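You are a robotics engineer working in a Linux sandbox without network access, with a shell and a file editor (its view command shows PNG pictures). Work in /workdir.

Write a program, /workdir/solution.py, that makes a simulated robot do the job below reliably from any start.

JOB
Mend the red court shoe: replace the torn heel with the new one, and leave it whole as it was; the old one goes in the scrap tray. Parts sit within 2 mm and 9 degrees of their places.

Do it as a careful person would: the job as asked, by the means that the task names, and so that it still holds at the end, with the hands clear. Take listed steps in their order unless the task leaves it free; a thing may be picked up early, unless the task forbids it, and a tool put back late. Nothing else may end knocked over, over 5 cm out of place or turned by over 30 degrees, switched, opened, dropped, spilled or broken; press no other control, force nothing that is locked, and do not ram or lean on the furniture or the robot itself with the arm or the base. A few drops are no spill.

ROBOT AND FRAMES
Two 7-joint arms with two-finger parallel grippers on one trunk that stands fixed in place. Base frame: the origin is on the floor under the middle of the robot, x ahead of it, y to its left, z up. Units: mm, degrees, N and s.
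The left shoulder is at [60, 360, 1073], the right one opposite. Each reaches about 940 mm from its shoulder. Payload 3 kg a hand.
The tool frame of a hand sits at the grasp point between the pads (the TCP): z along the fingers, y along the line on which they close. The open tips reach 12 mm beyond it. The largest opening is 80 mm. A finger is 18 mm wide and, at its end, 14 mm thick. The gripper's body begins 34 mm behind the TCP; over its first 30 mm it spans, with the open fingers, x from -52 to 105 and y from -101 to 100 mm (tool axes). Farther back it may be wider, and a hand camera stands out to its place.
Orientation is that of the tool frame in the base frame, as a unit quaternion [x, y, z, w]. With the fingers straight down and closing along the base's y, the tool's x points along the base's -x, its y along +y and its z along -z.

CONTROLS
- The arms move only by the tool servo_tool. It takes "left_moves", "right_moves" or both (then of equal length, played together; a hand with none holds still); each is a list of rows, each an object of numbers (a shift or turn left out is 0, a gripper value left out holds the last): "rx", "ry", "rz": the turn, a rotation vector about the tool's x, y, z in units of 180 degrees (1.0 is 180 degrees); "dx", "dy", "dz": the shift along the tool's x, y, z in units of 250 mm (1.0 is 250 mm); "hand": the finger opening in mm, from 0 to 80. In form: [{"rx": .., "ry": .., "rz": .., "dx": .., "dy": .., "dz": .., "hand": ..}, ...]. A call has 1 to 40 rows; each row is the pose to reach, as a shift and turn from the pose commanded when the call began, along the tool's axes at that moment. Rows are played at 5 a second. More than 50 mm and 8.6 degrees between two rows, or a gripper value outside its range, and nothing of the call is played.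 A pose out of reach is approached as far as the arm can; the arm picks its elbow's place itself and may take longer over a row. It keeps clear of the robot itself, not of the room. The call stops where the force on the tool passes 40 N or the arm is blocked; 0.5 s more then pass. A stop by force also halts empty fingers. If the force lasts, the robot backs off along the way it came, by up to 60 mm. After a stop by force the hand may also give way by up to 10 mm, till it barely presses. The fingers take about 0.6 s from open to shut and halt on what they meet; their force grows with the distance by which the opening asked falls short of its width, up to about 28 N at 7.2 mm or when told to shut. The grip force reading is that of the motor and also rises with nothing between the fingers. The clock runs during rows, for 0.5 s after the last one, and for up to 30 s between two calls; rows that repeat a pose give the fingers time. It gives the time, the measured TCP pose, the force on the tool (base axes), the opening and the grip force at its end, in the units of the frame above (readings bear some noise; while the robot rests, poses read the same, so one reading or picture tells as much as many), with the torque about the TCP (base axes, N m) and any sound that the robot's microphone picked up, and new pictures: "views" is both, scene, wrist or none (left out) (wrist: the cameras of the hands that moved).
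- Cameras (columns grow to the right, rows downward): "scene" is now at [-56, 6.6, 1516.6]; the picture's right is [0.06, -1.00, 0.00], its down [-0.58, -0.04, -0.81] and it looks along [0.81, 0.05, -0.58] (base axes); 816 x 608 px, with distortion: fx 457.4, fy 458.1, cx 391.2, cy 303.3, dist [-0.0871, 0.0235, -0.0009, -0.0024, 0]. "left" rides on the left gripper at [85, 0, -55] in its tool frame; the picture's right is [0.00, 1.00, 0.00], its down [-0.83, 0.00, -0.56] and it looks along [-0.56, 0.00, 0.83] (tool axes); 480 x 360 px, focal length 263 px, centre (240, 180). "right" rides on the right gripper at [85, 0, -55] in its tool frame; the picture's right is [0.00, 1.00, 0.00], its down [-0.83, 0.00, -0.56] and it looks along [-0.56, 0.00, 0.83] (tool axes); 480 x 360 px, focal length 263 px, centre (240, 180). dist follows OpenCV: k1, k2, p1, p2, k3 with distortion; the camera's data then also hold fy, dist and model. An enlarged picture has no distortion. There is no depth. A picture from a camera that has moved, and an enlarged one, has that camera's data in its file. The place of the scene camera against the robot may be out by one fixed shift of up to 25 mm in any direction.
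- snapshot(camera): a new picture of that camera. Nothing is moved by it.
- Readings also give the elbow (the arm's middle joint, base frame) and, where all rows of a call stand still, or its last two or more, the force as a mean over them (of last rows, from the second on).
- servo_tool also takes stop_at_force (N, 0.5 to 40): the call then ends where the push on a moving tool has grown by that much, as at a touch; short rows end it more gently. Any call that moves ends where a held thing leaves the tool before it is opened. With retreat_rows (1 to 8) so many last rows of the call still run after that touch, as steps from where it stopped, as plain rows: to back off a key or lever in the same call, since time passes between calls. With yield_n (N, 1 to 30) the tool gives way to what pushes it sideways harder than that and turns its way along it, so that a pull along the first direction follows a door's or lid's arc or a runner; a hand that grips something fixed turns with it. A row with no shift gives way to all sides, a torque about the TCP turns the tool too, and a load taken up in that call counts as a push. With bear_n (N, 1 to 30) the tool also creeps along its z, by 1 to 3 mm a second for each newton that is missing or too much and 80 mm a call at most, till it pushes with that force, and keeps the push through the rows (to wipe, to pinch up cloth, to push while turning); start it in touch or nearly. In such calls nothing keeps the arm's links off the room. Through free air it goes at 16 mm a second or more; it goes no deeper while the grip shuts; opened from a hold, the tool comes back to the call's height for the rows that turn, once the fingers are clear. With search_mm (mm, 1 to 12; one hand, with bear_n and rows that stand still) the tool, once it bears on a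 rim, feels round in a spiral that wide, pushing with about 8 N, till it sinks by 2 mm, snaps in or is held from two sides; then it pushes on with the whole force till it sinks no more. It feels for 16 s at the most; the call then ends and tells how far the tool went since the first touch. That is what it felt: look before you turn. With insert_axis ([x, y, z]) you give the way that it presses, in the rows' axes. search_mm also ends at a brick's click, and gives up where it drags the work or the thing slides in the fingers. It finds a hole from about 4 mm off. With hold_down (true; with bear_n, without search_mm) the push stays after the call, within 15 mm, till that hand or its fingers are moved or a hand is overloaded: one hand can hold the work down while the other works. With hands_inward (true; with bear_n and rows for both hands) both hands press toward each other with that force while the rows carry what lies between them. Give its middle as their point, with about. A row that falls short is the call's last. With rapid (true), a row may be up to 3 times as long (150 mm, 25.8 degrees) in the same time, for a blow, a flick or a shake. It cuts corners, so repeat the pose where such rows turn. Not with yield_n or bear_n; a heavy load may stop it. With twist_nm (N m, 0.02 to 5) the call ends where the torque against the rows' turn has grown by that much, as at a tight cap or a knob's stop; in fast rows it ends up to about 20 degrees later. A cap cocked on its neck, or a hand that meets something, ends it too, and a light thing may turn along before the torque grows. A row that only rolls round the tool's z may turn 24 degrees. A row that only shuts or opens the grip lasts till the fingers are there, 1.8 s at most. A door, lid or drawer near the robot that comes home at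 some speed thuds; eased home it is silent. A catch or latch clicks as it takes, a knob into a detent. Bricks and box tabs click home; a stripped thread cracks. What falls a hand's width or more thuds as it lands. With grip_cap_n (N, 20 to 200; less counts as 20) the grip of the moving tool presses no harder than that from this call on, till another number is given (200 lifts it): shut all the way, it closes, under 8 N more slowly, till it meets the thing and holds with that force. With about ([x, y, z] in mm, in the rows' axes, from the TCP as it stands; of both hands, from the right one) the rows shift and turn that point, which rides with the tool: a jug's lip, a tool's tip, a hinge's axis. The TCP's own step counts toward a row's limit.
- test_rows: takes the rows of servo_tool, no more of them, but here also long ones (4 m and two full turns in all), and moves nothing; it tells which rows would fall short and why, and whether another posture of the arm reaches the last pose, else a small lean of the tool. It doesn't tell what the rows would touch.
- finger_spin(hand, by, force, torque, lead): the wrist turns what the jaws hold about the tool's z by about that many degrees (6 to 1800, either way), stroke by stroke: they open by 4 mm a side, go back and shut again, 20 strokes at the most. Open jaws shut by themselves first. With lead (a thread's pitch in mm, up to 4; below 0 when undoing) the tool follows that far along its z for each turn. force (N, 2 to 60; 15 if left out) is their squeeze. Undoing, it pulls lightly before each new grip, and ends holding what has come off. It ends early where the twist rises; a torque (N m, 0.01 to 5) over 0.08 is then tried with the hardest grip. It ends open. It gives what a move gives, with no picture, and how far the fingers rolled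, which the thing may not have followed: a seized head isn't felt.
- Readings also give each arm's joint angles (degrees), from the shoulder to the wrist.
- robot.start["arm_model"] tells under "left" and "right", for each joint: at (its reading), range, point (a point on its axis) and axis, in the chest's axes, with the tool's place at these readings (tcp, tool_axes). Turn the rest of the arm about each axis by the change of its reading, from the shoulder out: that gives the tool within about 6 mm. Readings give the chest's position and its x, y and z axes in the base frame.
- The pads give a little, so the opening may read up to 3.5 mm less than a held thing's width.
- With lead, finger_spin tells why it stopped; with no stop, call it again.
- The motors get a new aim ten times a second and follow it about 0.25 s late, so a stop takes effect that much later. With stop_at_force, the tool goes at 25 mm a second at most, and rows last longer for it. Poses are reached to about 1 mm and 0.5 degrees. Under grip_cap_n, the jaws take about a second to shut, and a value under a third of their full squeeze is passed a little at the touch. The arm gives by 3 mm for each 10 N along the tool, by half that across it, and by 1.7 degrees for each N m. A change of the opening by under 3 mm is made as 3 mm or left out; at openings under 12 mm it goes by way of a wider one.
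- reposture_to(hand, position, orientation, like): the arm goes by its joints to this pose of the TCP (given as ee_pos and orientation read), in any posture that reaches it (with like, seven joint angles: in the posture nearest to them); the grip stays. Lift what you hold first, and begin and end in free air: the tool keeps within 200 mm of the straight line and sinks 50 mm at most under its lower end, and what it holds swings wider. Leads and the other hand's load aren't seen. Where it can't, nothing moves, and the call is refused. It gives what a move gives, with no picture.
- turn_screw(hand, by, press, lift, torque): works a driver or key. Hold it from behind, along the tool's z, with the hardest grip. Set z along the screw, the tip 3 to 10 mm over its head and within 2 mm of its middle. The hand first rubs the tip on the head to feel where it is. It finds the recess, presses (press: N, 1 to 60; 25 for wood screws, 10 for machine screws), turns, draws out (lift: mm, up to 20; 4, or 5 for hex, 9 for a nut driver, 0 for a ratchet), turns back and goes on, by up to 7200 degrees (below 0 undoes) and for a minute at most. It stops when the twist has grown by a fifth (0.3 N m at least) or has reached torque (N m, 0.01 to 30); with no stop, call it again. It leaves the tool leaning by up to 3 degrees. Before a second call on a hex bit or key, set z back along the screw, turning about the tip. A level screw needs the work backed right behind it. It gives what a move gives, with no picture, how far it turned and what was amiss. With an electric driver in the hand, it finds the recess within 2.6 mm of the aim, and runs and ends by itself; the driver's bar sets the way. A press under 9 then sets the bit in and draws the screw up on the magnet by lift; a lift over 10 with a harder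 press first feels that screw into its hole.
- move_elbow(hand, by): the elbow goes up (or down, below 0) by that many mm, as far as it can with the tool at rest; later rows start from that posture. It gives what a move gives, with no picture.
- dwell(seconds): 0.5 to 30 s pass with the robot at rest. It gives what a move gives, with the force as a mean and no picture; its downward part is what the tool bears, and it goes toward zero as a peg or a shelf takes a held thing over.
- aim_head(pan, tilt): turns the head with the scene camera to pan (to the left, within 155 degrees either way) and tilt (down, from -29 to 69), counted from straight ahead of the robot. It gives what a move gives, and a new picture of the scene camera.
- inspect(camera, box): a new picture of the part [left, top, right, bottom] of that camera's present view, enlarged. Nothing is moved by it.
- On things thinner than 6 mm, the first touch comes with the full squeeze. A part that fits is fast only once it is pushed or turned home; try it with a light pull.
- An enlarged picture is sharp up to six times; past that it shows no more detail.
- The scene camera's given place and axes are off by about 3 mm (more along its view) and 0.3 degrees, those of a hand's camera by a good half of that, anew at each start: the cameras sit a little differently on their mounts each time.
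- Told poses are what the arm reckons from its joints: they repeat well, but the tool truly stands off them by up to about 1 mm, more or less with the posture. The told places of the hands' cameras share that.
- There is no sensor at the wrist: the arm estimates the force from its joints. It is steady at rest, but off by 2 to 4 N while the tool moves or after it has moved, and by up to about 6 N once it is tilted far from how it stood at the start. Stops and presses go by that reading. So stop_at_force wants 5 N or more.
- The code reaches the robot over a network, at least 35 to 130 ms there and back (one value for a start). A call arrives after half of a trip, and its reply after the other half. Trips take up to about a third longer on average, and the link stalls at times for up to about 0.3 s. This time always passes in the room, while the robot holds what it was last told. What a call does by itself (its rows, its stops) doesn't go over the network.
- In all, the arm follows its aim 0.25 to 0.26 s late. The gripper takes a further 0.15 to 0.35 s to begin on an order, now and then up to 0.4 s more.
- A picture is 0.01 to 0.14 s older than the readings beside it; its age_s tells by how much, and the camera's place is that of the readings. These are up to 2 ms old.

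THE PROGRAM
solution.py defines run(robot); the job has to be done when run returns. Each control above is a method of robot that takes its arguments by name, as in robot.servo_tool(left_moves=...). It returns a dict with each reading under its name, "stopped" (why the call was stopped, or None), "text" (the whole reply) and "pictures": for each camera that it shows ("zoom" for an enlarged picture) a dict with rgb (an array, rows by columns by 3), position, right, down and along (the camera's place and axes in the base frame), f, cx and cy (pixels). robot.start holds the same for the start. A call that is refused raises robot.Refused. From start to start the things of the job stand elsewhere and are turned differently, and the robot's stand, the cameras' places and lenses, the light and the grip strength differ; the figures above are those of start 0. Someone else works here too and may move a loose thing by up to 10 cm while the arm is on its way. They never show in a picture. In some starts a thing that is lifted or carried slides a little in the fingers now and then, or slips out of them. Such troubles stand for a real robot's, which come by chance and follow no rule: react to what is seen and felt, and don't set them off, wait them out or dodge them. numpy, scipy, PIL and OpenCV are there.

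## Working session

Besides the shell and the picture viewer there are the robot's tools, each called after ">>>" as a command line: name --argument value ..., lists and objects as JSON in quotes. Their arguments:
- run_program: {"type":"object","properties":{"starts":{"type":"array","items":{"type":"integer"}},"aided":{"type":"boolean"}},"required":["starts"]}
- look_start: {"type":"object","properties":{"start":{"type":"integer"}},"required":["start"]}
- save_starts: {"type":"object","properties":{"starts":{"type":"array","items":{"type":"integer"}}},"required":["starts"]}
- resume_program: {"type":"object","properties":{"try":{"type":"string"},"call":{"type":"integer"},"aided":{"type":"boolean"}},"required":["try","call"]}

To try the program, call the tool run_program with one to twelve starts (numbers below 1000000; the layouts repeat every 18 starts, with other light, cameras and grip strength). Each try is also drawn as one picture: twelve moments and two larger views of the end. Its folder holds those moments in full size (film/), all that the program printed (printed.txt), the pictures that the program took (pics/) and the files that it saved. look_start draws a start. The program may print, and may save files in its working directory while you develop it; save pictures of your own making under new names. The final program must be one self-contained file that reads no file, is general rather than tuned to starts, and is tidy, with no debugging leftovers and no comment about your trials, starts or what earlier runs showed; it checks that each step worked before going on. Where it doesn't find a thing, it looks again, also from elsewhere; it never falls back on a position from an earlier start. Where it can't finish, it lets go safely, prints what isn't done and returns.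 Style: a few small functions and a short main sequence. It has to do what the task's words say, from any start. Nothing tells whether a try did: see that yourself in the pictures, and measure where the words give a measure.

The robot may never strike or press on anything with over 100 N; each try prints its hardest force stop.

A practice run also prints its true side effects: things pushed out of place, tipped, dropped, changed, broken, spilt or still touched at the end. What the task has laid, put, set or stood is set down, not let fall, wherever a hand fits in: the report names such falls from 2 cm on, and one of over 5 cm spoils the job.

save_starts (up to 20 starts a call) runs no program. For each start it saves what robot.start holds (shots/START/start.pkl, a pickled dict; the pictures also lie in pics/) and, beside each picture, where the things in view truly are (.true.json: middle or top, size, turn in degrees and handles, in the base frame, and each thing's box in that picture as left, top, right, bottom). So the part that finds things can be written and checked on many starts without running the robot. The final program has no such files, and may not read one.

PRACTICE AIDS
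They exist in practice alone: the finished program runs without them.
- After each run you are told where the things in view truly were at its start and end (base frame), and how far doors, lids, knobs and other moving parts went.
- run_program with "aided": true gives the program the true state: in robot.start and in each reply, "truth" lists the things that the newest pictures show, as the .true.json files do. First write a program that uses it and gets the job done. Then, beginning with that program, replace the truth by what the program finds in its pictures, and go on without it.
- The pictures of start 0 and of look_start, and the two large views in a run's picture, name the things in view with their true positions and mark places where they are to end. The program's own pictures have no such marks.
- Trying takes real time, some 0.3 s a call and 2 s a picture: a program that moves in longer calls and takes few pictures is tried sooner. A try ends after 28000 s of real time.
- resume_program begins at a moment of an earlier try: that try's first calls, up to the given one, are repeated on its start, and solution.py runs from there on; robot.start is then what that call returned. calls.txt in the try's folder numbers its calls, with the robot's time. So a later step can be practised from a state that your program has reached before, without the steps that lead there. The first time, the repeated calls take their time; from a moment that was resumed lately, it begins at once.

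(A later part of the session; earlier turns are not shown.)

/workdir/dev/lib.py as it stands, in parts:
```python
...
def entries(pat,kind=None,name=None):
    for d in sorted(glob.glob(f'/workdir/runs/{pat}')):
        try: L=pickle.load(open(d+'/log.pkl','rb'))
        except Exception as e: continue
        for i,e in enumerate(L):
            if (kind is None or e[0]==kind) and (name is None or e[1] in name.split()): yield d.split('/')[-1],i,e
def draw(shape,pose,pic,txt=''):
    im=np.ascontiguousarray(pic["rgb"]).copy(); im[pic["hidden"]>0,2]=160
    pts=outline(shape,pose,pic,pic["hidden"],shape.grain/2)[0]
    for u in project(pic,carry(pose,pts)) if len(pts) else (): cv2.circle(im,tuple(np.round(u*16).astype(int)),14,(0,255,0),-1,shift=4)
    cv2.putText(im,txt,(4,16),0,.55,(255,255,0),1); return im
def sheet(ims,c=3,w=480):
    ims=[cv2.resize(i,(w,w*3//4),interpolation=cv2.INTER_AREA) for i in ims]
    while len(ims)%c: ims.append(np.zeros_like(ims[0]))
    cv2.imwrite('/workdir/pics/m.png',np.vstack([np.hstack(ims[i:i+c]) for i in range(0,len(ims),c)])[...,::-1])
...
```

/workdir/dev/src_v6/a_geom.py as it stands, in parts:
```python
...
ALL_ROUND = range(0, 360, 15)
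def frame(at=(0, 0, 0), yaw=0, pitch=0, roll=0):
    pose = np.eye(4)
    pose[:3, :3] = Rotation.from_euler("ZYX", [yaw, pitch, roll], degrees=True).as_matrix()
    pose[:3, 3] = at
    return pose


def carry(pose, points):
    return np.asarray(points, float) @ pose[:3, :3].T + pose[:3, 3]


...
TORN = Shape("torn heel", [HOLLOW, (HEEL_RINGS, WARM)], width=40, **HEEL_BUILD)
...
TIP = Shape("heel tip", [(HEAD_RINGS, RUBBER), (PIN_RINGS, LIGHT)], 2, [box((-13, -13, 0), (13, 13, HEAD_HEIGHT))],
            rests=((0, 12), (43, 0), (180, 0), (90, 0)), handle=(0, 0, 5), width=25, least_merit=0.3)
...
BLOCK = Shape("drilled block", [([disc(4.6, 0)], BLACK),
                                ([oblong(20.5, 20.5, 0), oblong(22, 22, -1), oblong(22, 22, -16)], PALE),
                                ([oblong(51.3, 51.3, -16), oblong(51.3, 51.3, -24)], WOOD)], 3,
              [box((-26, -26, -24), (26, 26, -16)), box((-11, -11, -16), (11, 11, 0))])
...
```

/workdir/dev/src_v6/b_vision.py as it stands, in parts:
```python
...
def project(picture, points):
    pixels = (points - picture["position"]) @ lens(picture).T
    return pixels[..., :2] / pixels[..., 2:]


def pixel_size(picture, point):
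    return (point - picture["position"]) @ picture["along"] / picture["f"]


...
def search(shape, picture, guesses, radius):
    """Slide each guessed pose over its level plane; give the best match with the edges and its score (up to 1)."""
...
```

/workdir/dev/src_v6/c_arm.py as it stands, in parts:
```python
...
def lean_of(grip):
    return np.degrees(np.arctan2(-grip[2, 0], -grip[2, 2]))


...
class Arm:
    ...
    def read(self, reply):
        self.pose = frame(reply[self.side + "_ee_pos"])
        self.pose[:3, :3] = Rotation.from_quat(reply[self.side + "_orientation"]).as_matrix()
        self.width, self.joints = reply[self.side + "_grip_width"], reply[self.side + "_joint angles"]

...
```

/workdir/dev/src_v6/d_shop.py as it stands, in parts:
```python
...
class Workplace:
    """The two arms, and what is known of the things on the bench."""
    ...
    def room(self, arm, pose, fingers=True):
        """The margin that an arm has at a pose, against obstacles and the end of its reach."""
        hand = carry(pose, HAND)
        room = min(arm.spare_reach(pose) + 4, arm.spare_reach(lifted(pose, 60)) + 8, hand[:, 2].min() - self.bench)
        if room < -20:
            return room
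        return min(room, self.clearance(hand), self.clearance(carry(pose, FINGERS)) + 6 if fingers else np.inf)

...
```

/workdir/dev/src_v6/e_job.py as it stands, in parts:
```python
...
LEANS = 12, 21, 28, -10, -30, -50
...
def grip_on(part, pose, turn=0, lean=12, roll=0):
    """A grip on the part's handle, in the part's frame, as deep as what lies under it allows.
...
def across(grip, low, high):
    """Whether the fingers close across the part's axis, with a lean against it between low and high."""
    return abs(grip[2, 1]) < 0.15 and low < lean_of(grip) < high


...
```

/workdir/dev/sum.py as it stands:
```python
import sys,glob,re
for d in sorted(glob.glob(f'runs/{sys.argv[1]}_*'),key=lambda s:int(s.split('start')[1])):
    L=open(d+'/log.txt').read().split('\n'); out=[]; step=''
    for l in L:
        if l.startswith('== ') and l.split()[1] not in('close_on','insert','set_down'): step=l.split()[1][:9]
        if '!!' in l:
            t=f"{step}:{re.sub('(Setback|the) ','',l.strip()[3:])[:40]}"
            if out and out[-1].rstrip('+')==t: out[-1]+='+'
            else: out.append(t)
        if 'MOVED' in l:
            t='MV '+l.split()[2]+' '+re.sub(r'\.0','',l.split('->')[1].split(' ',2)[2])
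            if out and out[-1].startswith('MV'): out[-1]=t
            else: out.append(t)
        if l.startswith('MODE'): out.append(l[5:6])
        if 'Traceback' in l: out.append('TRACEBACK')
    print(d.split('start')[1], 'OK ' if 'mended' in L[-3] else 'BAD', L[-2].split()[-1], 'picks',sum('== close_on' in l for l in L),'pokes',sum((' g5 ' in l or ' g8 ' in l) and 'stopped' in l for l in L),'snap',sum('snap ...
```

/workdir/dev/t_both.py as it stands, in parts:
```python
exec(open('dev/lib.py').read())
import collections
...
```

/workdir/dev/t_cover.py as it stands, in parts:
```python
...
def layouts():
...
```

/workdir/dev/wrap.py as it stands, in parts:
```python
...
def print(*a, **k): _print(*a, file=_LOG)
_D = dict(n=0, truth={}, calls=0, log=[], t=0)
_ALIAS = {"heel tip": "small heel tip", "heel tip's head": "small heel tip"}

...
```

```bash
cd /workdir; python3 dev/sum.py 073 420; grep -h DROP runs/073*/log.txt | cut -c1-50
```

```text
1 BAD 219.1 picks 1 pokes 0 snap 0 | A ; park_tip:heel tip slipped out of right hand ; park_tip:heel tip is not found where it was expec ; park_tip:heel tip lies otherwise than it seemed ; park_tip:Trouble there is no room for a hand at h
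2 BAD 593.6 picks 2 pokes 0 snap 0 | A ; park_tip:heel tip slipped out of right hand ; park_tip:heel tip is not found where it was expec+ ; stand_up:heel tip lies otherwise than it seemed ; stand_up:heel tip is not found where it was expec ; stand_up:fingers did not get hold of heel tip ; stand_up:heel tip is not found where it was expec++
3 BAD 335.8 picks 2 pokes 0 snap 0 | A ; park_tip:heel tip slipped out of right hand ; park_tip:heel tip is not found where it was expec ; stand_up:heel tip is not found where it was expec ; stand_up:heel tip lies otherwise than it seemed+ ; stand_up:heel tip is not found where it was expec ; stand_up:heel tip lies otherwise than it seemed+ ; stand_up:Trouble there is no room to put heel tip
5 BAD 564.2 picks 3 pokes 0 snap 0 | A ; park_tip:heel tip slipped out of right hand ; park_tip:heel tip is not found where it was expec ; stand_up:heel tip lies otherwise than it seemed ; stand_up:heel tip is hard to get at ; stand_up:heel tip is not found where it was expec ; stand_up:heel tip lies otherwise than it seemed ; stand_up:heel tip is hard to get at ; stand_up:heel tip is not found where it was expec+ ; park_tip:heel tip is not found where 
6 BAD 699.8 picks 1 pokes 0 snap 0 | A ; park_tip:heel tip slipped out of right hand ; park_tip:heel tip is not found where it was expec+ ; stand_up:heel tip lies otherwise than it seemed ; stand_up:heel tip is not found where it was expec+ ; park_tip:heel tip is not found where it was expec+
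9 BAD 694.0 picks 1 pokes 0 snap 0 | A ; park_tip:heel tip slipped out of right hand ; park_tip:heel tip is not found where it was expec+ ; stand_up:heel tip is not found where it was expec++ ; park_tip:Trouble heel tip is not to be seen
10 BAD 149.6 picks 1 pokes 0 snap 0 | A ; park_tip:heel tip slipped out of right hand ; park_tip:heel tip is not found where it was expec ; park_tip:Trouble there is no room for a hand at h
13 BAD 707.3 picks 1 pokes 0 snap 0 | A ; park_tip:heel tip slipped out of right hand ; park_tip:heel tip is not found where it was expec+ ; stand_up:heel tip is not found where it was expec++ ; park_tip:Trouble heel tip is not to be seen
   DROP at [ 663.2  108.5 1035.8] ypr [ 28.9 -11.8
   DROP at [ 626.6  -19.2 1006.4] ypr [ 30.1 -11.6
   DROP at [606.   60.1 945.5] ypr [ 14.6 -11.9  -
   DROP at [ 629.5 -109.5  976.7] ypr [ 15.2 -12. 
   DROP at [616.4   6.6 975. ] ypr [ 15.4 -11.9   
   DROP at [ 570.5 -109.2  954.1] ypr [ 30.3 -11.9
   DROP at [663.9  -1.1 934.8] ypr [ 15.1 -12.1  -
   DROP at [593.1 122.2 944.3] ypr [ 14.8 -12.5   
```

```bash
cd /workdir; cat > dev/tipl.py <<'E'
import sys,re
for d in sys.argv[1:]:
    L=open(f'/workdir/runs/{d}/log.txt').read().split('DROP')[1].split('\n'); out=[]
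    for l in L:
        m=re.search(r'match heel tip r(\d+) merit (\S+) .*ypr \[(.*?)\] mid \[(.*?)\] truth@\d+ \[(.*?)\] y\S+ t(\d+) (.*)',l)
        if m:
            import numpy as np
            a,b=np.array(m[4].split(),float),np.array(m[5].split(),float); p,r=np.radians(np.array(m[3].split(),float)[1:])
            t=np.degrees(np.arccos(np.cos(p)*np.cos(r))); e=np.linalg.norm(a-b)
            out.append(f"{'S' if int(m[1])>50 else 'L'}{m[2][1:]}"+(f"[t{t:.0f}/{m[6]} e{e:.0f}]" if e<20 else f"x({a[0]:.0f},{a[1]:.0f})" if float(m[2])>.21 else 'x'))
        elif '== close_on' in l: out.append('\n  GRASP '+l.split(' ',4)[4])
        elif '== set_down' in l: out.append('PUT'+re.sub(' +',' ',l.split(' ',4)[4]))
        elif 'MOVED small' in l: out.append('MV'+l.split('->')[1].split(' ',2)[2].replace('.0',''))
        elif '!!' in l: out.append('!'+l.split('tip')[-1][:14].strip()+'|')
    print(d,' '.join(out)[:900])
E
python3 dev/tipl.py 073_start{1,2,3,5,6,10}
```

```text
073_start1 !slipped out o| L.16x !is not found| S.29x(660,-102) S.28x(663,-100) S.31[t64/45 e5] S.32[t62/45 e7] S.31x(648,-215) S.31[t95/45 e7] S.44[t30/45 e2] S.42[t50/45 e2] L.40[t47/45 e1] !lies otherwis| L.79[t46/45 e2] !|
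073_start2 !slipped out o| L.17x !is not found| S.23[t111/90 e7] S.23x(624,-233) S.30[t92/90 e8] S.12x S.33x(596,-257) S.25[t91/90 e12] S.18x S.20x L.10x !is not found| S.28[t91/90 e8] S.30[t88/90 e11] S.30[t92/90 e8] S.13x S.22x(612,-235) S.29[t93/90 e12] S.18x S.20x L.55[t90/90 e1] !lies otherwis| L.09x !is not found| S.49[t89/90 e4] L.36[t88/90 e1] 
  GRASP right turn 54 lean 116 world 46 28 room -10 !| L.09x !is not found| S.49[t89/90 e4] L.17[t38/90 e3] !is not found| S.23x(594,-138) S.20x S.19[t33/90 e2] S.15x S.35x(729,-230) S.23x(600,-145) S.18x S.19x L.12x !is not found|
073_start3 !slipped out o| L.17x !is not found| S.44[t94/180 e10] S.45[t95/180 e9] L.27[t165/180 e1] !is not found| S.32[t92/180 e10] S.30[t97/180 e8] S.33[t102/180 e17] S.15x S.30x(596,-213) S.29[t52/180 e4] S.27[t85/180 e10] S.18x L.40[t90/180 e1] !lies otherwis| L.32[t173/180 e1] !lies otherwis| L.29[t168/180 e1] !is not found| S.45[t92/180 e10] L.44[t169/180 e1] !lies otherwis| L.51[t178/180 e2] !lies otherwis| L.52[t178/180 e1] 
  GRASP right turn -165 lean -150 world 9 28 room -12 !down|
073_start5 !slipped out o| L.14x !is not found| S.67[t97/180 e16] L.68[t179/180 e2] !lies otherwis| L.74[t178/180 e1] 
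  GRASP right turn 120 lean -158 world 16 21 room 8 PUT[585.7 -46.8 859.7] ypr [ 135. -1.6 -179.4] !is hard to ge| L.12[t177/180 e1] !is not found| S.75[t94/180 e16] L.71[t178/180 e0] !lies otherwis| L.65[t179/180 e1] 
  GRASP right turn 165 lean -168 world -31 12 room 14 PUT[585.4 103.5 859.6] ypr [-165.1 -0.5 178.7] !is hard to ge| L.16[t175/180 e1] !is not found| S.70[t177/180 e5] L.08[t43/180 e4] !is not found| S.33x(711,-344) S.32x(577,-247) S.34[t119/180 e14] S.35[t94/180 e8] S.38x(597,-362) S.23x(780,-286) S.25[t0/180 e18] S.30[t54/180 e3] L.16x !is not found| S.34[t16/180 e17] S.31x(703,-344) S.35[t19/180 e19] S.36[t93/180 e8] S.37x(700,-333) S.23x(690,-236) S.29[t39/180 e5] S.31[t55/180 e3] L.10x !is not found|
073_start6 !slipped out o| L.18x !is not found| S.24[t172/149 e10] S.26[t55/149 e12] S.23[t171/149 e11] S.11x S.31x(643,-263) S.25[t11/149 e13] S.24[t40/149 e11] S.16x L.13x !is not found| S.22[t173/149 e11] S.21[t172/149 e11] S.23[t172/149 e11] S.09x S.22x(644,-316) S.23[t101/149 e14] S.22x(685,16) S.18x L.41[t93/149 e5] !lies otherwis| L.21[t153/149 e5] !is not found| S.27x(637,-157) S.34[t42/149 e15] S.28[t54/149 e13] S.07x S.36x(781,-213) S.33x(786,-217) S.28[t36/149 e11] S.20x L.08x !is not found| S.28x(637,-157) S.30[t52/149 e12] S.26[t54/149 e13] S.08x S.34x(643,-262) S.30[t95/149 e3] S.30[t99/149 e18] S.18x L.14x !is not found| S.29x(637,-156) S.32[t53/149 e12] S.23[t170/149 e10] S.08x S.19x S.29[t95/149 e3] S.29[t97/149 e15] S.19x L.20[t122/149 e3] !is not found|
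073_start10 !slipped out o| L.17x !is not found| S.37x(662,-144) S.32x(657,-146) S.27[t45/45 e2] S.15x S.49[t43/45 e5] L.40[t46/45 e1] !|
```

```bash
cd /workdir; cat > dev/t_tip3.py <<'E'
exec(open('dev/lib.py').read())
ims=[]
for run,i,e in entries('073_*','match','TIP'):
    tr=e[7].get('small heel tip')
    if len(e[2])==2 and e[6]<.3 and np.linalg.norm(carry(e[5],TIP.middle)-tr['centre'])<8:
        for p in e[2]:
            im=draw(TIP,e[5],p); u=project(p,np.array(tr['centre'],float)).astype(int); r=int(32/pixel_size(p,np.array(tr['centre'])))
            im=np.pad(im,((300,300),(300,300),(0,0)))[300+u[1]-r*3//4:300+u[1]+r*3//4,300+u[0]-r:300+u[0]+r]
            im=cv2.resize(im,(240,180)); im=(255*(im/255)**.7).astype(np.uint8); cv2.putText(im,f"{run[9:]} {i} {e[6]:.2f}",(3,14),0,.5,(255,255,0),1); ims.append(im)
sheet(ims[:18],6,240)
E
python3 dev/t_tip3.py
```

```text
(no output)
```

View /workdir/pics/m.png

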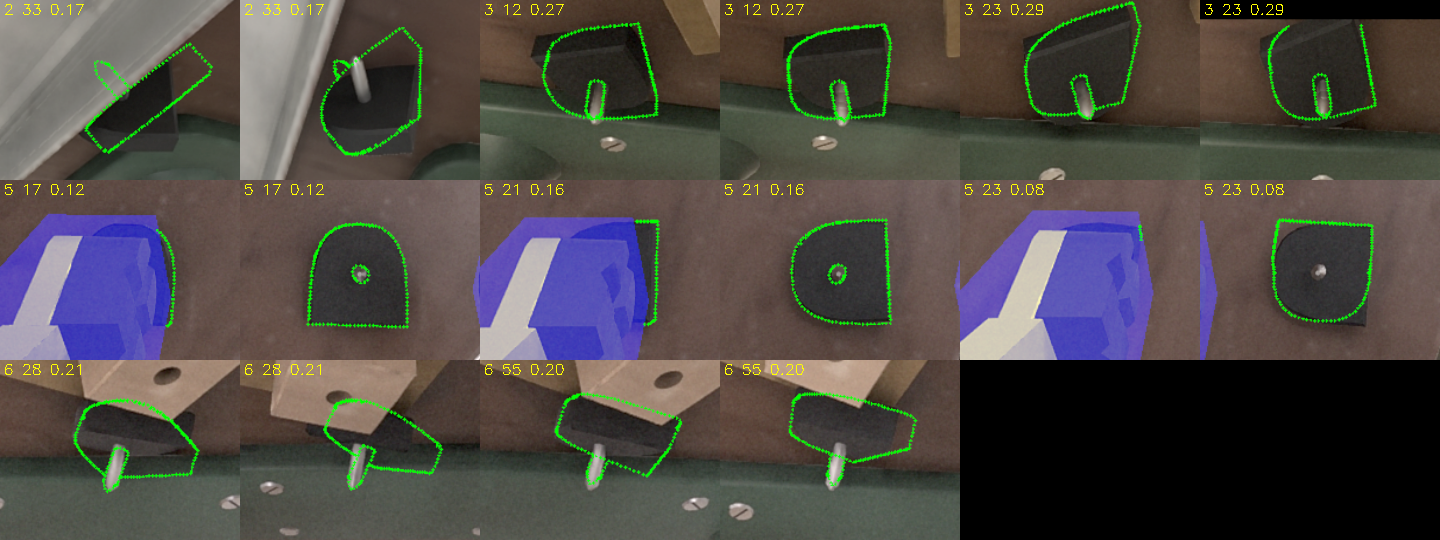

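```bash
cd /workdir; cat > dev/t_tiproom.py <<'E'
exec(open('dev/t_cover.py').read().split('if __name__')[0])
for n in 1,10:
    w=Workplace(R); w.places={globals()[k]:v for k,v in layouts()[n].items()}; w.handled=TIP; w.places[TORN]=w.seat
    was=[e for _,_,e in entries(f'073_start{n}','match','TIP')][-1][5]
    goals=[frame(w.places[BLOCK][:3,3],t) for t in ALL_ROUND]
    print(n,carry(inv(w.seat),was[:3,3]),'best any',max((round(w.room(a,was@grip_on(TIP,was,*way))),a.side,way) for a in w.arms for way in product(ALL_ROUND,LEANS)))
    for a in w.arms:
        for way in product(ALL_ROUND,LEANS):
            g=grip_on(TIP,was,*way)
            if across(g,-45,45): print('  ',a.side,way,round(lean_of(g)),'here',round(w.room(a,was@g)),'block',round(max(w.room(a,x@g) for x in goals)))
E
python3 dev/t_tiproom.py
```

```text
1 [ 222.5   88.  -147.7] best any (12, 'right', (180, 21))
   left (0, -10) 36 here -8 block -1
   left (0, -30) 16 here -8 block 3
   left (0, -50) -4 here 5 block 3
   left (180, 12) -34 here 11 block 2
   left (180, 21) -25 here 12 block -6
   left (180, 28) -18 here -2 block -13
   right (0, -10) 36 here -8 block -1
   right (0, -30) 16 here -8 block 3
   right (0, -50) -4 here 5 block 3
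   right (180, 12) -34 here 7 block 2
   right (180, 21) -25 here 12 block -6
   right (180, 28) -18 here -2 block -13
10 [  37.5   59.8 -148.4] best any (-7, 'right', (300, 28))
   left (0, -10) 36 here -37 block -1
   left (0, -30) 16 here -42 block 3
   left (0, -50) -4 here -41 block 3
   left (180, 12) -34 here -39 block 3
   left (180, 21) -25 here -41 block -4
   left (180, 28) -18 here -41 block -11
   right (0, -10) 36 here -37 block -1
   right (0, -30) 16 here -42 block 3
   right (0, -50) -4 here -55 block 3
   right (180, 12) -34 here -39 block 3
   right (180, 21) -25 here -41 block -4
   right (180, 28) -18 here -41 block -11
```

```bash
cd /workdir; ls; wc -l src/*.py; cat dev/build.sh; cat dev/mk.sh
```

```text
__pycache__
dev
pics
runs
shots
solution.py
src
start0
  168 src/a_geom.py
  179 src/b_vision.py
  162 src/c_arm.py
  161 src/d_shop.py
  326 src/e_job.py
  996 total
#!/bin/bash
cd /workdir
cat src/[a-z]_*.py > solution.py
[ "$1" = dev ] && cat dev/wrap.py >> solution.py
[ -n "$2" ] && cat "$2" >> solution.py
python3 -m py_compile solution.py && wc -l solution.py
#!/bin/bash
sed -e "s/@MODES@/$1/" -e "s/@STOP@/$2/" /workdir/dev/drop.py > /tmp/drop.py; /workdir/dev/build.sh dev /tmp/drop.py
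```

```bash
cd /workdir; cat src/a_*.py src/b_*.py
```

```text
"""Replace the torn heel of the court shoe.

One hand holds the shoe down while the other pulls the heel tip and parks it in the drilled block.
The torn heel goes into the scrap tray, the new one goes over the post, and the tip is clicked in again.
Things are found by matching the outlines of their shapes with the edges in the pictures.
Poses are 4 x 4 matrices in the base frame; lengths are in mm, angles in degrees.
"""
from itertools import product

import cv2
import numpy as np
from numpy.linalg import inv, norm
from scipy.ndimage import map_coordinates
from scipy.spatial.transform import Rotation


class Trouble(Exception):
    """The job cannot go on."""


class Setback(Trouble):
    """Something is not as it was taken to be: look again and repeat the step."""


# ---------------------------------------------------------------- poses

ALL_ROUND = range(0, 360, 15)


def frame(at=(0, 0, 0), yaw=0, pitch=0, roll=0):
    pose = np.eye(4)
    pose[:3, :3] = Rotation.from_euler("ZYX", [yaw, pitch, roll], degrees=True).as_matrix()
    pose[:3, 3] = at
    return pose


def carry(pose, points):
    return np.asarray(points, float) @ pose[:3, :3].T + pose[:3, 3]


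def shifted(pose, by):
    return np.c_[pose[:, :3], pose[:, 3] + np.r_[by, 0]]


def lifted(pose, height):
    return shifted(pose, (0, 0, height))


def yaw_of(pose, axis=0):
    return np.degrees(np.arctan2(pose[1, axis], pose[0, axis]))


def tilt_of(pose):
    return np.degrees(np.arccos(np.clip(pose[2, 2], -1, 1)))


def apart(one, other):
    """The distance and the angle between two poses."""
    step = inv(one) @ other
    return norm(step[:3, 3]), np.degrees(Rotation.from_matrix(step[:3, :3]).magnitude())


def near(one, other, distance, angle=180):
    return all(np.less_equal(apart(one, other), (distance, angle)))


# ---------------------------------------------------------------- shapes

def oblong(length, width, z, x=0, y=0):
    return np.array([(x + a * length / 2, y + b * width / 2, z) for a, b in ((1, 1), (-1, 1), (-1, -1), (1, -1))])


def rounded(length, width, radius, z, x=0):
    corners = oblong(length - 2 * radius, width - 2 * radius, z, x)
    turns = np.radians(np.add.outer([0, 90, 180, 270], [0, 30, 60, 90])).ravel()
    return corners.repeat(4, 0) + radius * np.c_[np.cos(turns), np.sin(turns), 0 * turns]


def disc(diameter, z, x=0):
    turns = np.arange(16) * np.pi / 8
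    return (x, 0, z) + diameter / 2 * np.c_[np.cos(turns), np.sin(turns), 0 * turns]


def dee(front, back, half, z):
    """The section of a heel: flat towards +x, round at the back."""
    turns = np.linspace(-np.pi / 2, np.pi / 2, 15)
    x = back + 0.72 * (front - back) * (1 - np.abs(np.cos(turns)) ** 0.77)
    y = half * np.sign(turns) * np.abs(np.sin(turns)) ** 0.77
    return np.c_[np.r_[x, front, front], np.r_[y, half, -half], np.full(17, z)]


def flare(depth):
    wide = 15 * (depth / HEEL_HEIGHT) ** 1.7
    return dee(13.3 + 1.05 * wide, -12.6 - wide, 13 + wide, -depth)


def box(low, high, **turn):
    return frame(**turn), low, high


class Shape:
    """How a thing looks, how it may lie, where it is held and what the hands keep clear of.

    Its layers are listed from the top down. A layer is a stack of rings and a tint: the weights of red,
    green and blue by which it outshines what lies around it. Searches go in steps of the grain.
    Rests are the tilts at which it can lie, each with the height of its lowest point over the bench.
    """

    def __init__(self, name, layers, grain, boxes=(), rests=((0, 0),), handle=None, width=None, least_merit=0.2):
        self.name, self.layers, self.grain, self.boxes = name, layers, grain, boxes
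        self.rests, self.handle, self.width, self.least_merit = rests, handle, width, least_merit
        self.corners = np.concatenate([ring for rings, _ in layers for ring in rings])
        self.middle = (self.corners.min(0) + self.corners.max(0)) / 2
        self.size = norm(self.corners - self.middle, axis=1).max() + 4

    def lowest(self, pose):
        return carry(pose, self.corners)[:, 2].min()

    def resting(self, pose, point):
        """The pose, shifted so that the thing rests over the point."""
        return shifted(pose, point - np.r_[carry(pose, self.middle)[:2], self.lowest(pose)])

    def ways_to_lie(self, points, turns=ALL_ROUND):
        """The poses in which the thing may lie on the points, grouped by the side it rests on."""
        return [[self.resting(frame(yaw=turn, pitch=tilt) @ frame(yaw=roll), point + (0, 0, height))
                 for point, turn in product(points, turns)]
                for tilt, height in self.rests for roll in range(0, 360, 45 if tilt % 180 else 360)]


RED, GREEN, BLACK, LIGHT = (1, -1, 0), (-1.5, 1.5, 0), (-0.6, -0.4, 0), (0.3, 0.3, 0.4)
WOOD, PALE, GREY, DULL = (0.6, 0.6, 0), (0, 0, 1), (-3, 0, 3), (-1, 0, 0)
RUBBER, WARM, ROSY, UNSEEN = (-2, -0.5, 1.7), (3, 1, -3.3), (1, -3, 2), (0, 0, 0)

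BENCH = 850        # rough height of a bench: close looks give the real one
SEAT_HEIGHT = 157  # from the bench to the heel's top; the seat is the frame there, with x towards the toe
HEEL_HEIGHT, TRAY_HEIGHT, HEAD_HEIGHT, PIN_LENGTH = 46, 28, 8.3, 12

HEEL_RINGS = [flare(depth) for depth in np.linspace(0, HEEL_HEIGHT, 7)]
HEAD_RINGS = [dee(13.2, -12.7, 13, 0), dee(13.2, -12.7, 13, 7.3), dee(12.4, -11.9, 12.2, HEAD_HEIGHT)]
PIN_RINGS = [disc(3.8, 0), disc(3.8, 2.5 - PIN_LENGTH), disc(0.8, -PIN_LENGTH)]
HOLLOW = ([oblong(12.7, 8.7, 0)], DULL)
HEEL_BUILD = dict(grain=3, boxes=[box((-28, -28, -HEEL_HEIGHT), (29, 28, 0))], rests=((0, 0), (108, 0)),
                  handle=(0, 0, -12))

HEEL = Shape("new heel", [HOLLOW, (HEEL_RINGS, RED)], width=31, **HEEL_BUILD)
TORN = Shape("torn heel", [HOLLOW, (HEEL_RINGS, WARM)], width=40, **HEEL_BUILD)
TOPPLED = Shape("heel lying on the sole", [HOLLOW, (HEEL_RINGS, ROSY)], 3, rests=((93, 0),), least_merit=0.3)
TIP = Shape("heel tip", [(HEAD_RINGS, RUBBER), (PIN_RINGS, LIGHT)], 2, [box((-13, -13, 0), (13, 13, HEAD_HEIGHT))],
            rests=((0, 12), (43, 0), (180, 0), (90, 0)), handle=(0, 0, 5), width=25, least_merit=0.3)
HEAD = Shape("heel tip's head", [(HEAD_RINGS, BLACK)], 1.5, least_merit=0.33)
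BORE = Shape("post's bore", [([disc(4.1, -0.3)], BLACK)], 0.4)
BLOCK = Shape("drilled block", [([disc(4.6, 0)], BLACK),
                                ([oblong(20.5, 20.5, 0), oblong(22, 22, -1), oblong(22, 22, -16)], PALE),
                                ([oblong(51.3, 51.3, -16), oblong(51.3, 51.3, -24)], WOOD)], 3,
              [box((-26, -26, -24), (26, 26, -16)), box((-11, -11, -16), (11, 11, 0))])
TRAY = Shape("scrap tray", [([rounded(150, 100, 10, 0)], GREY), ([oblong(140, 90, -TRAY_HEIGHT)], UNSEEN)], 5,
             [box((far - 5, -wide, -TRAY_HEIGHT), (far, wide, 0), yaw=yaw)
              for far, wide, yaw in ((75, 50, 0), (50, 75, 90), (75, 50, 180), (50, 75, 270))])
LEAFLET = Shape("leaflet", [([oblong(420, 0, z, y=-0.47 * z) for z in heights], tint)
                            for heights, tint in (((60, 265), UNSEEN), ((0, 60), PALE))], 4,
                [box((-213, -80, -5), (213, 5, 295), roll=25)])
STAND = Shape("shoe stand", [([disc(22, -60, 168), disc(22, -149, 168)], GREEN),
                             ([rounded(224, 74, 14, z, 90.5) for z in (-149, -SEAT_HEIGHT)], GREEN)], 5,
              [box((-7, -5, -50), (7, 5, 0)), box((-42, -37, -SEAT_HEIGHT), (60, 37, -40)),
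               box((-110, -42, -140), (0, 42, 0), at=(126, 0, 9), pitch=-30),
               box((120, -43, -SEAT_HEIGHT), (175, 43, 11)), box((175, -30, -SEAT_HEIGHT), (211, 30, 11))])
PADS = Shape("finger pads", [([oblong(19, 8.5, z, y=y) for z in (-4.9, 9)], BLACK) for y in (-44.7, 44.7)], 1.5)


# ---------------------------------------------------------------- pictures

COMPASS = disc(2, 0)[::2, :2].T


def lens(picture):
    """The matrix that takes a ray to its pixel, times its depth."""
    return np.array([picture["f"] * picture["right"] + picture["cx"] * picture["along"],
                     picture["f"] * picture["down"] + picture["cy"] * picture["along"], picture["along"]])


def project(picture, points):
    pixels = (points - picture["position"]) @ lens(picture).T
    return pixels[..., :2] / pixels[..., 2:]


def pixel_size(picture, point):
    return (point - picture["position"]) @ picture["along"] / picture["f"]


def paint(mask, pixels):
    """Fill the hull of the pixels in the mask and give the indices of its corners."""
    corners = cv2.convexHull(pixels.astype(np.float32), returnPoints=False)[:, 0]
    cv2.fillConvexPoly(mask, np.round(pixels[corners] * 16).astype(np.int32), 1, shift=4)
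    return corners


def hide(picture, pose, corners):
    """Mark what lies behind the corners as out of sight."""
    paint(picture["hidden"], project(picture, carry(pose, corners)))


def outline(shape, pose, picture, hidden, gap):
    """Points along the visible outline (shape's frame), their outward normals in the picture and their tints."""
    covered = hidden.copy()
    last = np.array(covered.shape[::-1]) - 1
    found = []
    for rings, tint in shape.layers[::1 if carry(inv(pose), picture["position"])[2] > 0 else -1]:
        points, normals = [], []
        for k in range(max(1, len(rings) - 1)):
            corners = np.concatenate(rings[k:k + 2])
            pixels = project(picture, carry(pose, corners))
            a = paint(covered, pixels)
            b = np.roll(a, -1)
            ends = np.r_[0, np.cumsum(norm(corners[b] - corners[a], axis=1))]
            steps = np.linspace(0, ends[-1], max(12, int(ends[-1] / gap)), endpoint=False) + 0.1
            edge = np.searchsorted(ends, steps) - 1
            share = (steps - ends[edge]) / np.diff(ends)[edge]
            points.append(corners[a[edge]] + share[:, None] * (corners[b] - corners[a])[edge])
            outward = (pixels[b] - pixels[a])[edge] @ [[0, -1], [1, 0]]
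            normals.append(outward / norm(outward, axis=1, keepdims=True))
        points, normals = np.concatenate(points), np.concatenate(normals)
        beside = np.round(project(picture, carry(pose, points)) + 2 * normals).astype(int)
        seen = ((beside > 3) & (beside < last - 3)).all(1) & any(tint)
        seen[seen] = covered[beside[seen, 1], beside[seen, 0]] == 0
        found.append(np.c_[points, normals, np.tile(tint, (len(points), 1))][seen])
    return np.split(np.concatenate(found), [3, 5], axis=1)


def search(shape, picture, guesses, radius):
    """Slide each guessed pose over its level plane; give the best match with the edges and its score (up to 1)."""
    shrink = min(1, 2 * pixel_size(picture, np.mean(guesses, 0)[:3, 3]) / shape.grain)
    small = cv2.resize(picture["rgb"].astype(np.float32), None, fx=shrink, fy=shrink, interpolation=cv2.INTER_AREA)
    logs = cv2.GaussianBlur(np.log(small + 12), (0, 0), 1.3)
    shown = 1 - cv2.resize(picture["hidden"], logs.shape[1::-1], interpolation=cv2.INTER_NEAREST)
    fields = {}
    for tint in {tint for _, tint in shape.layers}:
        slopes = np.dstack(np.gradient(logs @ np.float32(tint))[::-1])
        fields[tint] = -slopes * (shown / (norm(slopes, axis=2) + 0.04))[..., None]
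    steps = np.arange(-radius, radius + 0.1, shape.grain)
    shifts = np.array(list(product(steps, steps, [0])))
    small_lens = np.array([[shrink, 0, shrink / 2 - 0.5], [0, shrink, shrink / 2 - 0.5], [0, 0, 1]]) @ lens(picture)
    moves = np.float32(small_lens @ shifts.T)[:, None]
    best, nothing = (guesses[0], 0), np.zeros_like(picture["hidden"])
    for guess in guesses:
        points, normals, tints = outline(shape, guess, picture, nothing, 1.5 * shape.grain)
        rays = np.float32(small_lens @ (carry(guess, points) - picture["position"]).T)[..., None]
        matches = np.zeros((len(points), len(shifts)), np.float32)
        for tint in {tuple(tint) for tint in tints}:
            own = (tints == tint).all(1)
            columns, rows, depths = rays[:, own] + moves
            falls = cv2.remap(fields[tint], columns / depths, rows / depths, cv2.INTER_NEAREST)
            matches[own] = (falls @ np.float32(normals[own, :, None]))[..., 0]
        facing = np.float32(np.maximum(normals @ COMPASS, 0) ** 4)
        weakest_side = ((facing / (facing.sum(0) + 0.1)).T @ matches).min(0)
        scores = (matches.sum(0) / max(len(points), 12) + weakest_side) / 2
        if scores.max() > best[1]:
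            best = shifted(guess, shifts[scores.argmax()]), scores.max()
    return best


def find_edges(picture, pixels, normals, tints, reach):
    """How far along its normal the strongest edge lies from each pixel, and its strength."""
    steps = np.arange(-reach - 5, reach + 6)
    where = np.moveaxis(pixels[:, None] + steps[:, None] * normals[:, None], -1, 0)[::-1]
    colours = np.stack([map_coordinates(plane, where, order=1, mode="nearest") for plane in picture["planes"]], -1)
    falls = (colours[:, 2:-4] - colours[:, 4:-2])
    levels = (colours[:, :-6] + colours[:, 6:]) / 2 + 12
    each = np.arange(len(pixels))
    strength = np.einsum("nsc,nc->ns", falls / levels, tints)[:, 2:-2]
    inside = np.einsum("nsc,nc->ns", np.log(colours[:, 2:-8] + 12), tints)
    for tint in np.unique(tints, axis=0):  # an edge counts less where its inner side lacks the layer's usual tint
        own = (tints == tint).all(1)
        usual = np.median(inside[each, strength.argmax(1)][own])
        strength[own] *= np.exp(3 * np.minimum(inside[own] - usual, 0))
    peak = strength.argmax(1) + 2
    slope = np.einsum("nsc,nc->ns", falls, tints / levels[each, peak])
    peak += np.argmax([slope[each, peak + k] for k in (-1, 0, 1)], 0) - 1
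    before, top, after = (slope[each, peak + k] for k in (-1, 0, 1))
    between = np.clip((before - after) / (2 * np.minimum(before - 2 * top + after, -1e-6)), -1, 1)
    return steps[peak + 3] + between, top


def refine(shape, pose, pictures, slack, reach, axes):
    """Pull the pose onto the edges; give it with the share of the outline that lies on one.

    Slack tells how far the pose may be off along and about the x, y and z of the axes.
    """
    weights = np.diag(1 / np.square(slack))
    change = np.zeros(6)

    def changed(by):
        return axes @ frame(by[:3], *by[:2:-1]) @ inv(axes) @ pose

    for span in np.geomspace(reach, 0.6, 9):
        slopes, misses, trust, shares = [], [], [], []
        trials = [changed(change + 0.01 * step) for step in np.eye(7, 6)]
        for picture in pictures:
            size = pixel_size(picture, pose[:3, 3])
            points, normals, tints = outline(shape, trials[6], picture, picture["hidden"], shape.grain / 3)
            pixels = np.array([project(picture, carry(trial, points)) for trial in trials])
            offsets, strength = find_edges(picture, pixels[6], normals, tints, int(max(3, span / size)))
            slopes.append(((pixels[:6] - pixels[6]) * normals).sum(-1).T * size / 0.01)
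            misses.append(offsets * size)
            trust.append(np.clip(strength / 0.1, 0, 1) ** 2)
            if len(points) >= 8:
                shares.append(np.mean((np.abs(offsets) < max(2, 0.5 / size)) & (strength > 0.03)))
        if not shares:
            return pose, 0
        slopes, misses, trust = map(np.concatenate, (slopes, misses, trust))
        step = np.zeros(6)
        for _ in range(5):
            weighted = slopes.T * trust / (1 + ((misses - slopes @ step) / (0.35 * span)) ** 2) / 0.4 ** 2
            step = np.linalg.solve(weighted @ slopes + weights, weighted @ misses - weights @ change)
        change += step
    return changed(change), min(np.mean(shares), 1.5 * min(shares))


def match(shape, pictures, groups, radius):
    """The pose that suits the pictures best, starting from each group of guesses, and its merit (up to 1)."""
    best = groups[0][0], 0
    for guesses in groups:
        pose, score = search(shape, pictures[0], guesses, radius)
        height = shape.grain if len(pictures) > 1 else 0.01
        tilted = tilt_of(pose) > 5
        tilt = 10 if tilted else 0.01
        pose, share = refine(shape, pose, pictures, (15, 15, height, tilt, tilt, 10), 2 * shape.grain + 2,
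                             frame(pose[:3, 3]))
        sunk = shape.lowest(guesses[0]) - shape.lowest(pose)
        merit = score * share * np.clip(2 - sunk / 3, 0, 1)
        if merit > best[1] and tilted == (tilt_of(pose) > 5):
            best = pose, merit
    return best


def enlarge(robot, name, camera, point, size):
    """An enlarged picture of what lies within the size around the point."""
    whole = np.array(camera["rgb"].shape[1::-1])
    half = whole / 2 * np.clip(2 * size / pixel_size(camera, point) / whole[1], 1 / 6, 1)
    middle = np.clip(project(camera, point), half, whole - half)
    box = [int(edge) for edge in np.r_[middle - half, middle + half]]
    picture = robot.inspect(camera=name, box=box)["pictures"]["zoom"]
    picture = dict(picture, **{key: np.array(picture[key], float) for key in ("position", "right", "down", "along")})
    picture["cx"], picture["cy"] = picture["cx"] - 0.5, picture["cy"] - 0.5
    picture["planes"] = np.moveaxis(cv2.GaussianBlur(picture["rgb"].astype(np.float32), (0, 0), 1.3), -1, 0)
    picture["hidden"] = np.zeros(picture["rgb"].shape[:2], np.uint8)
    return picture
```

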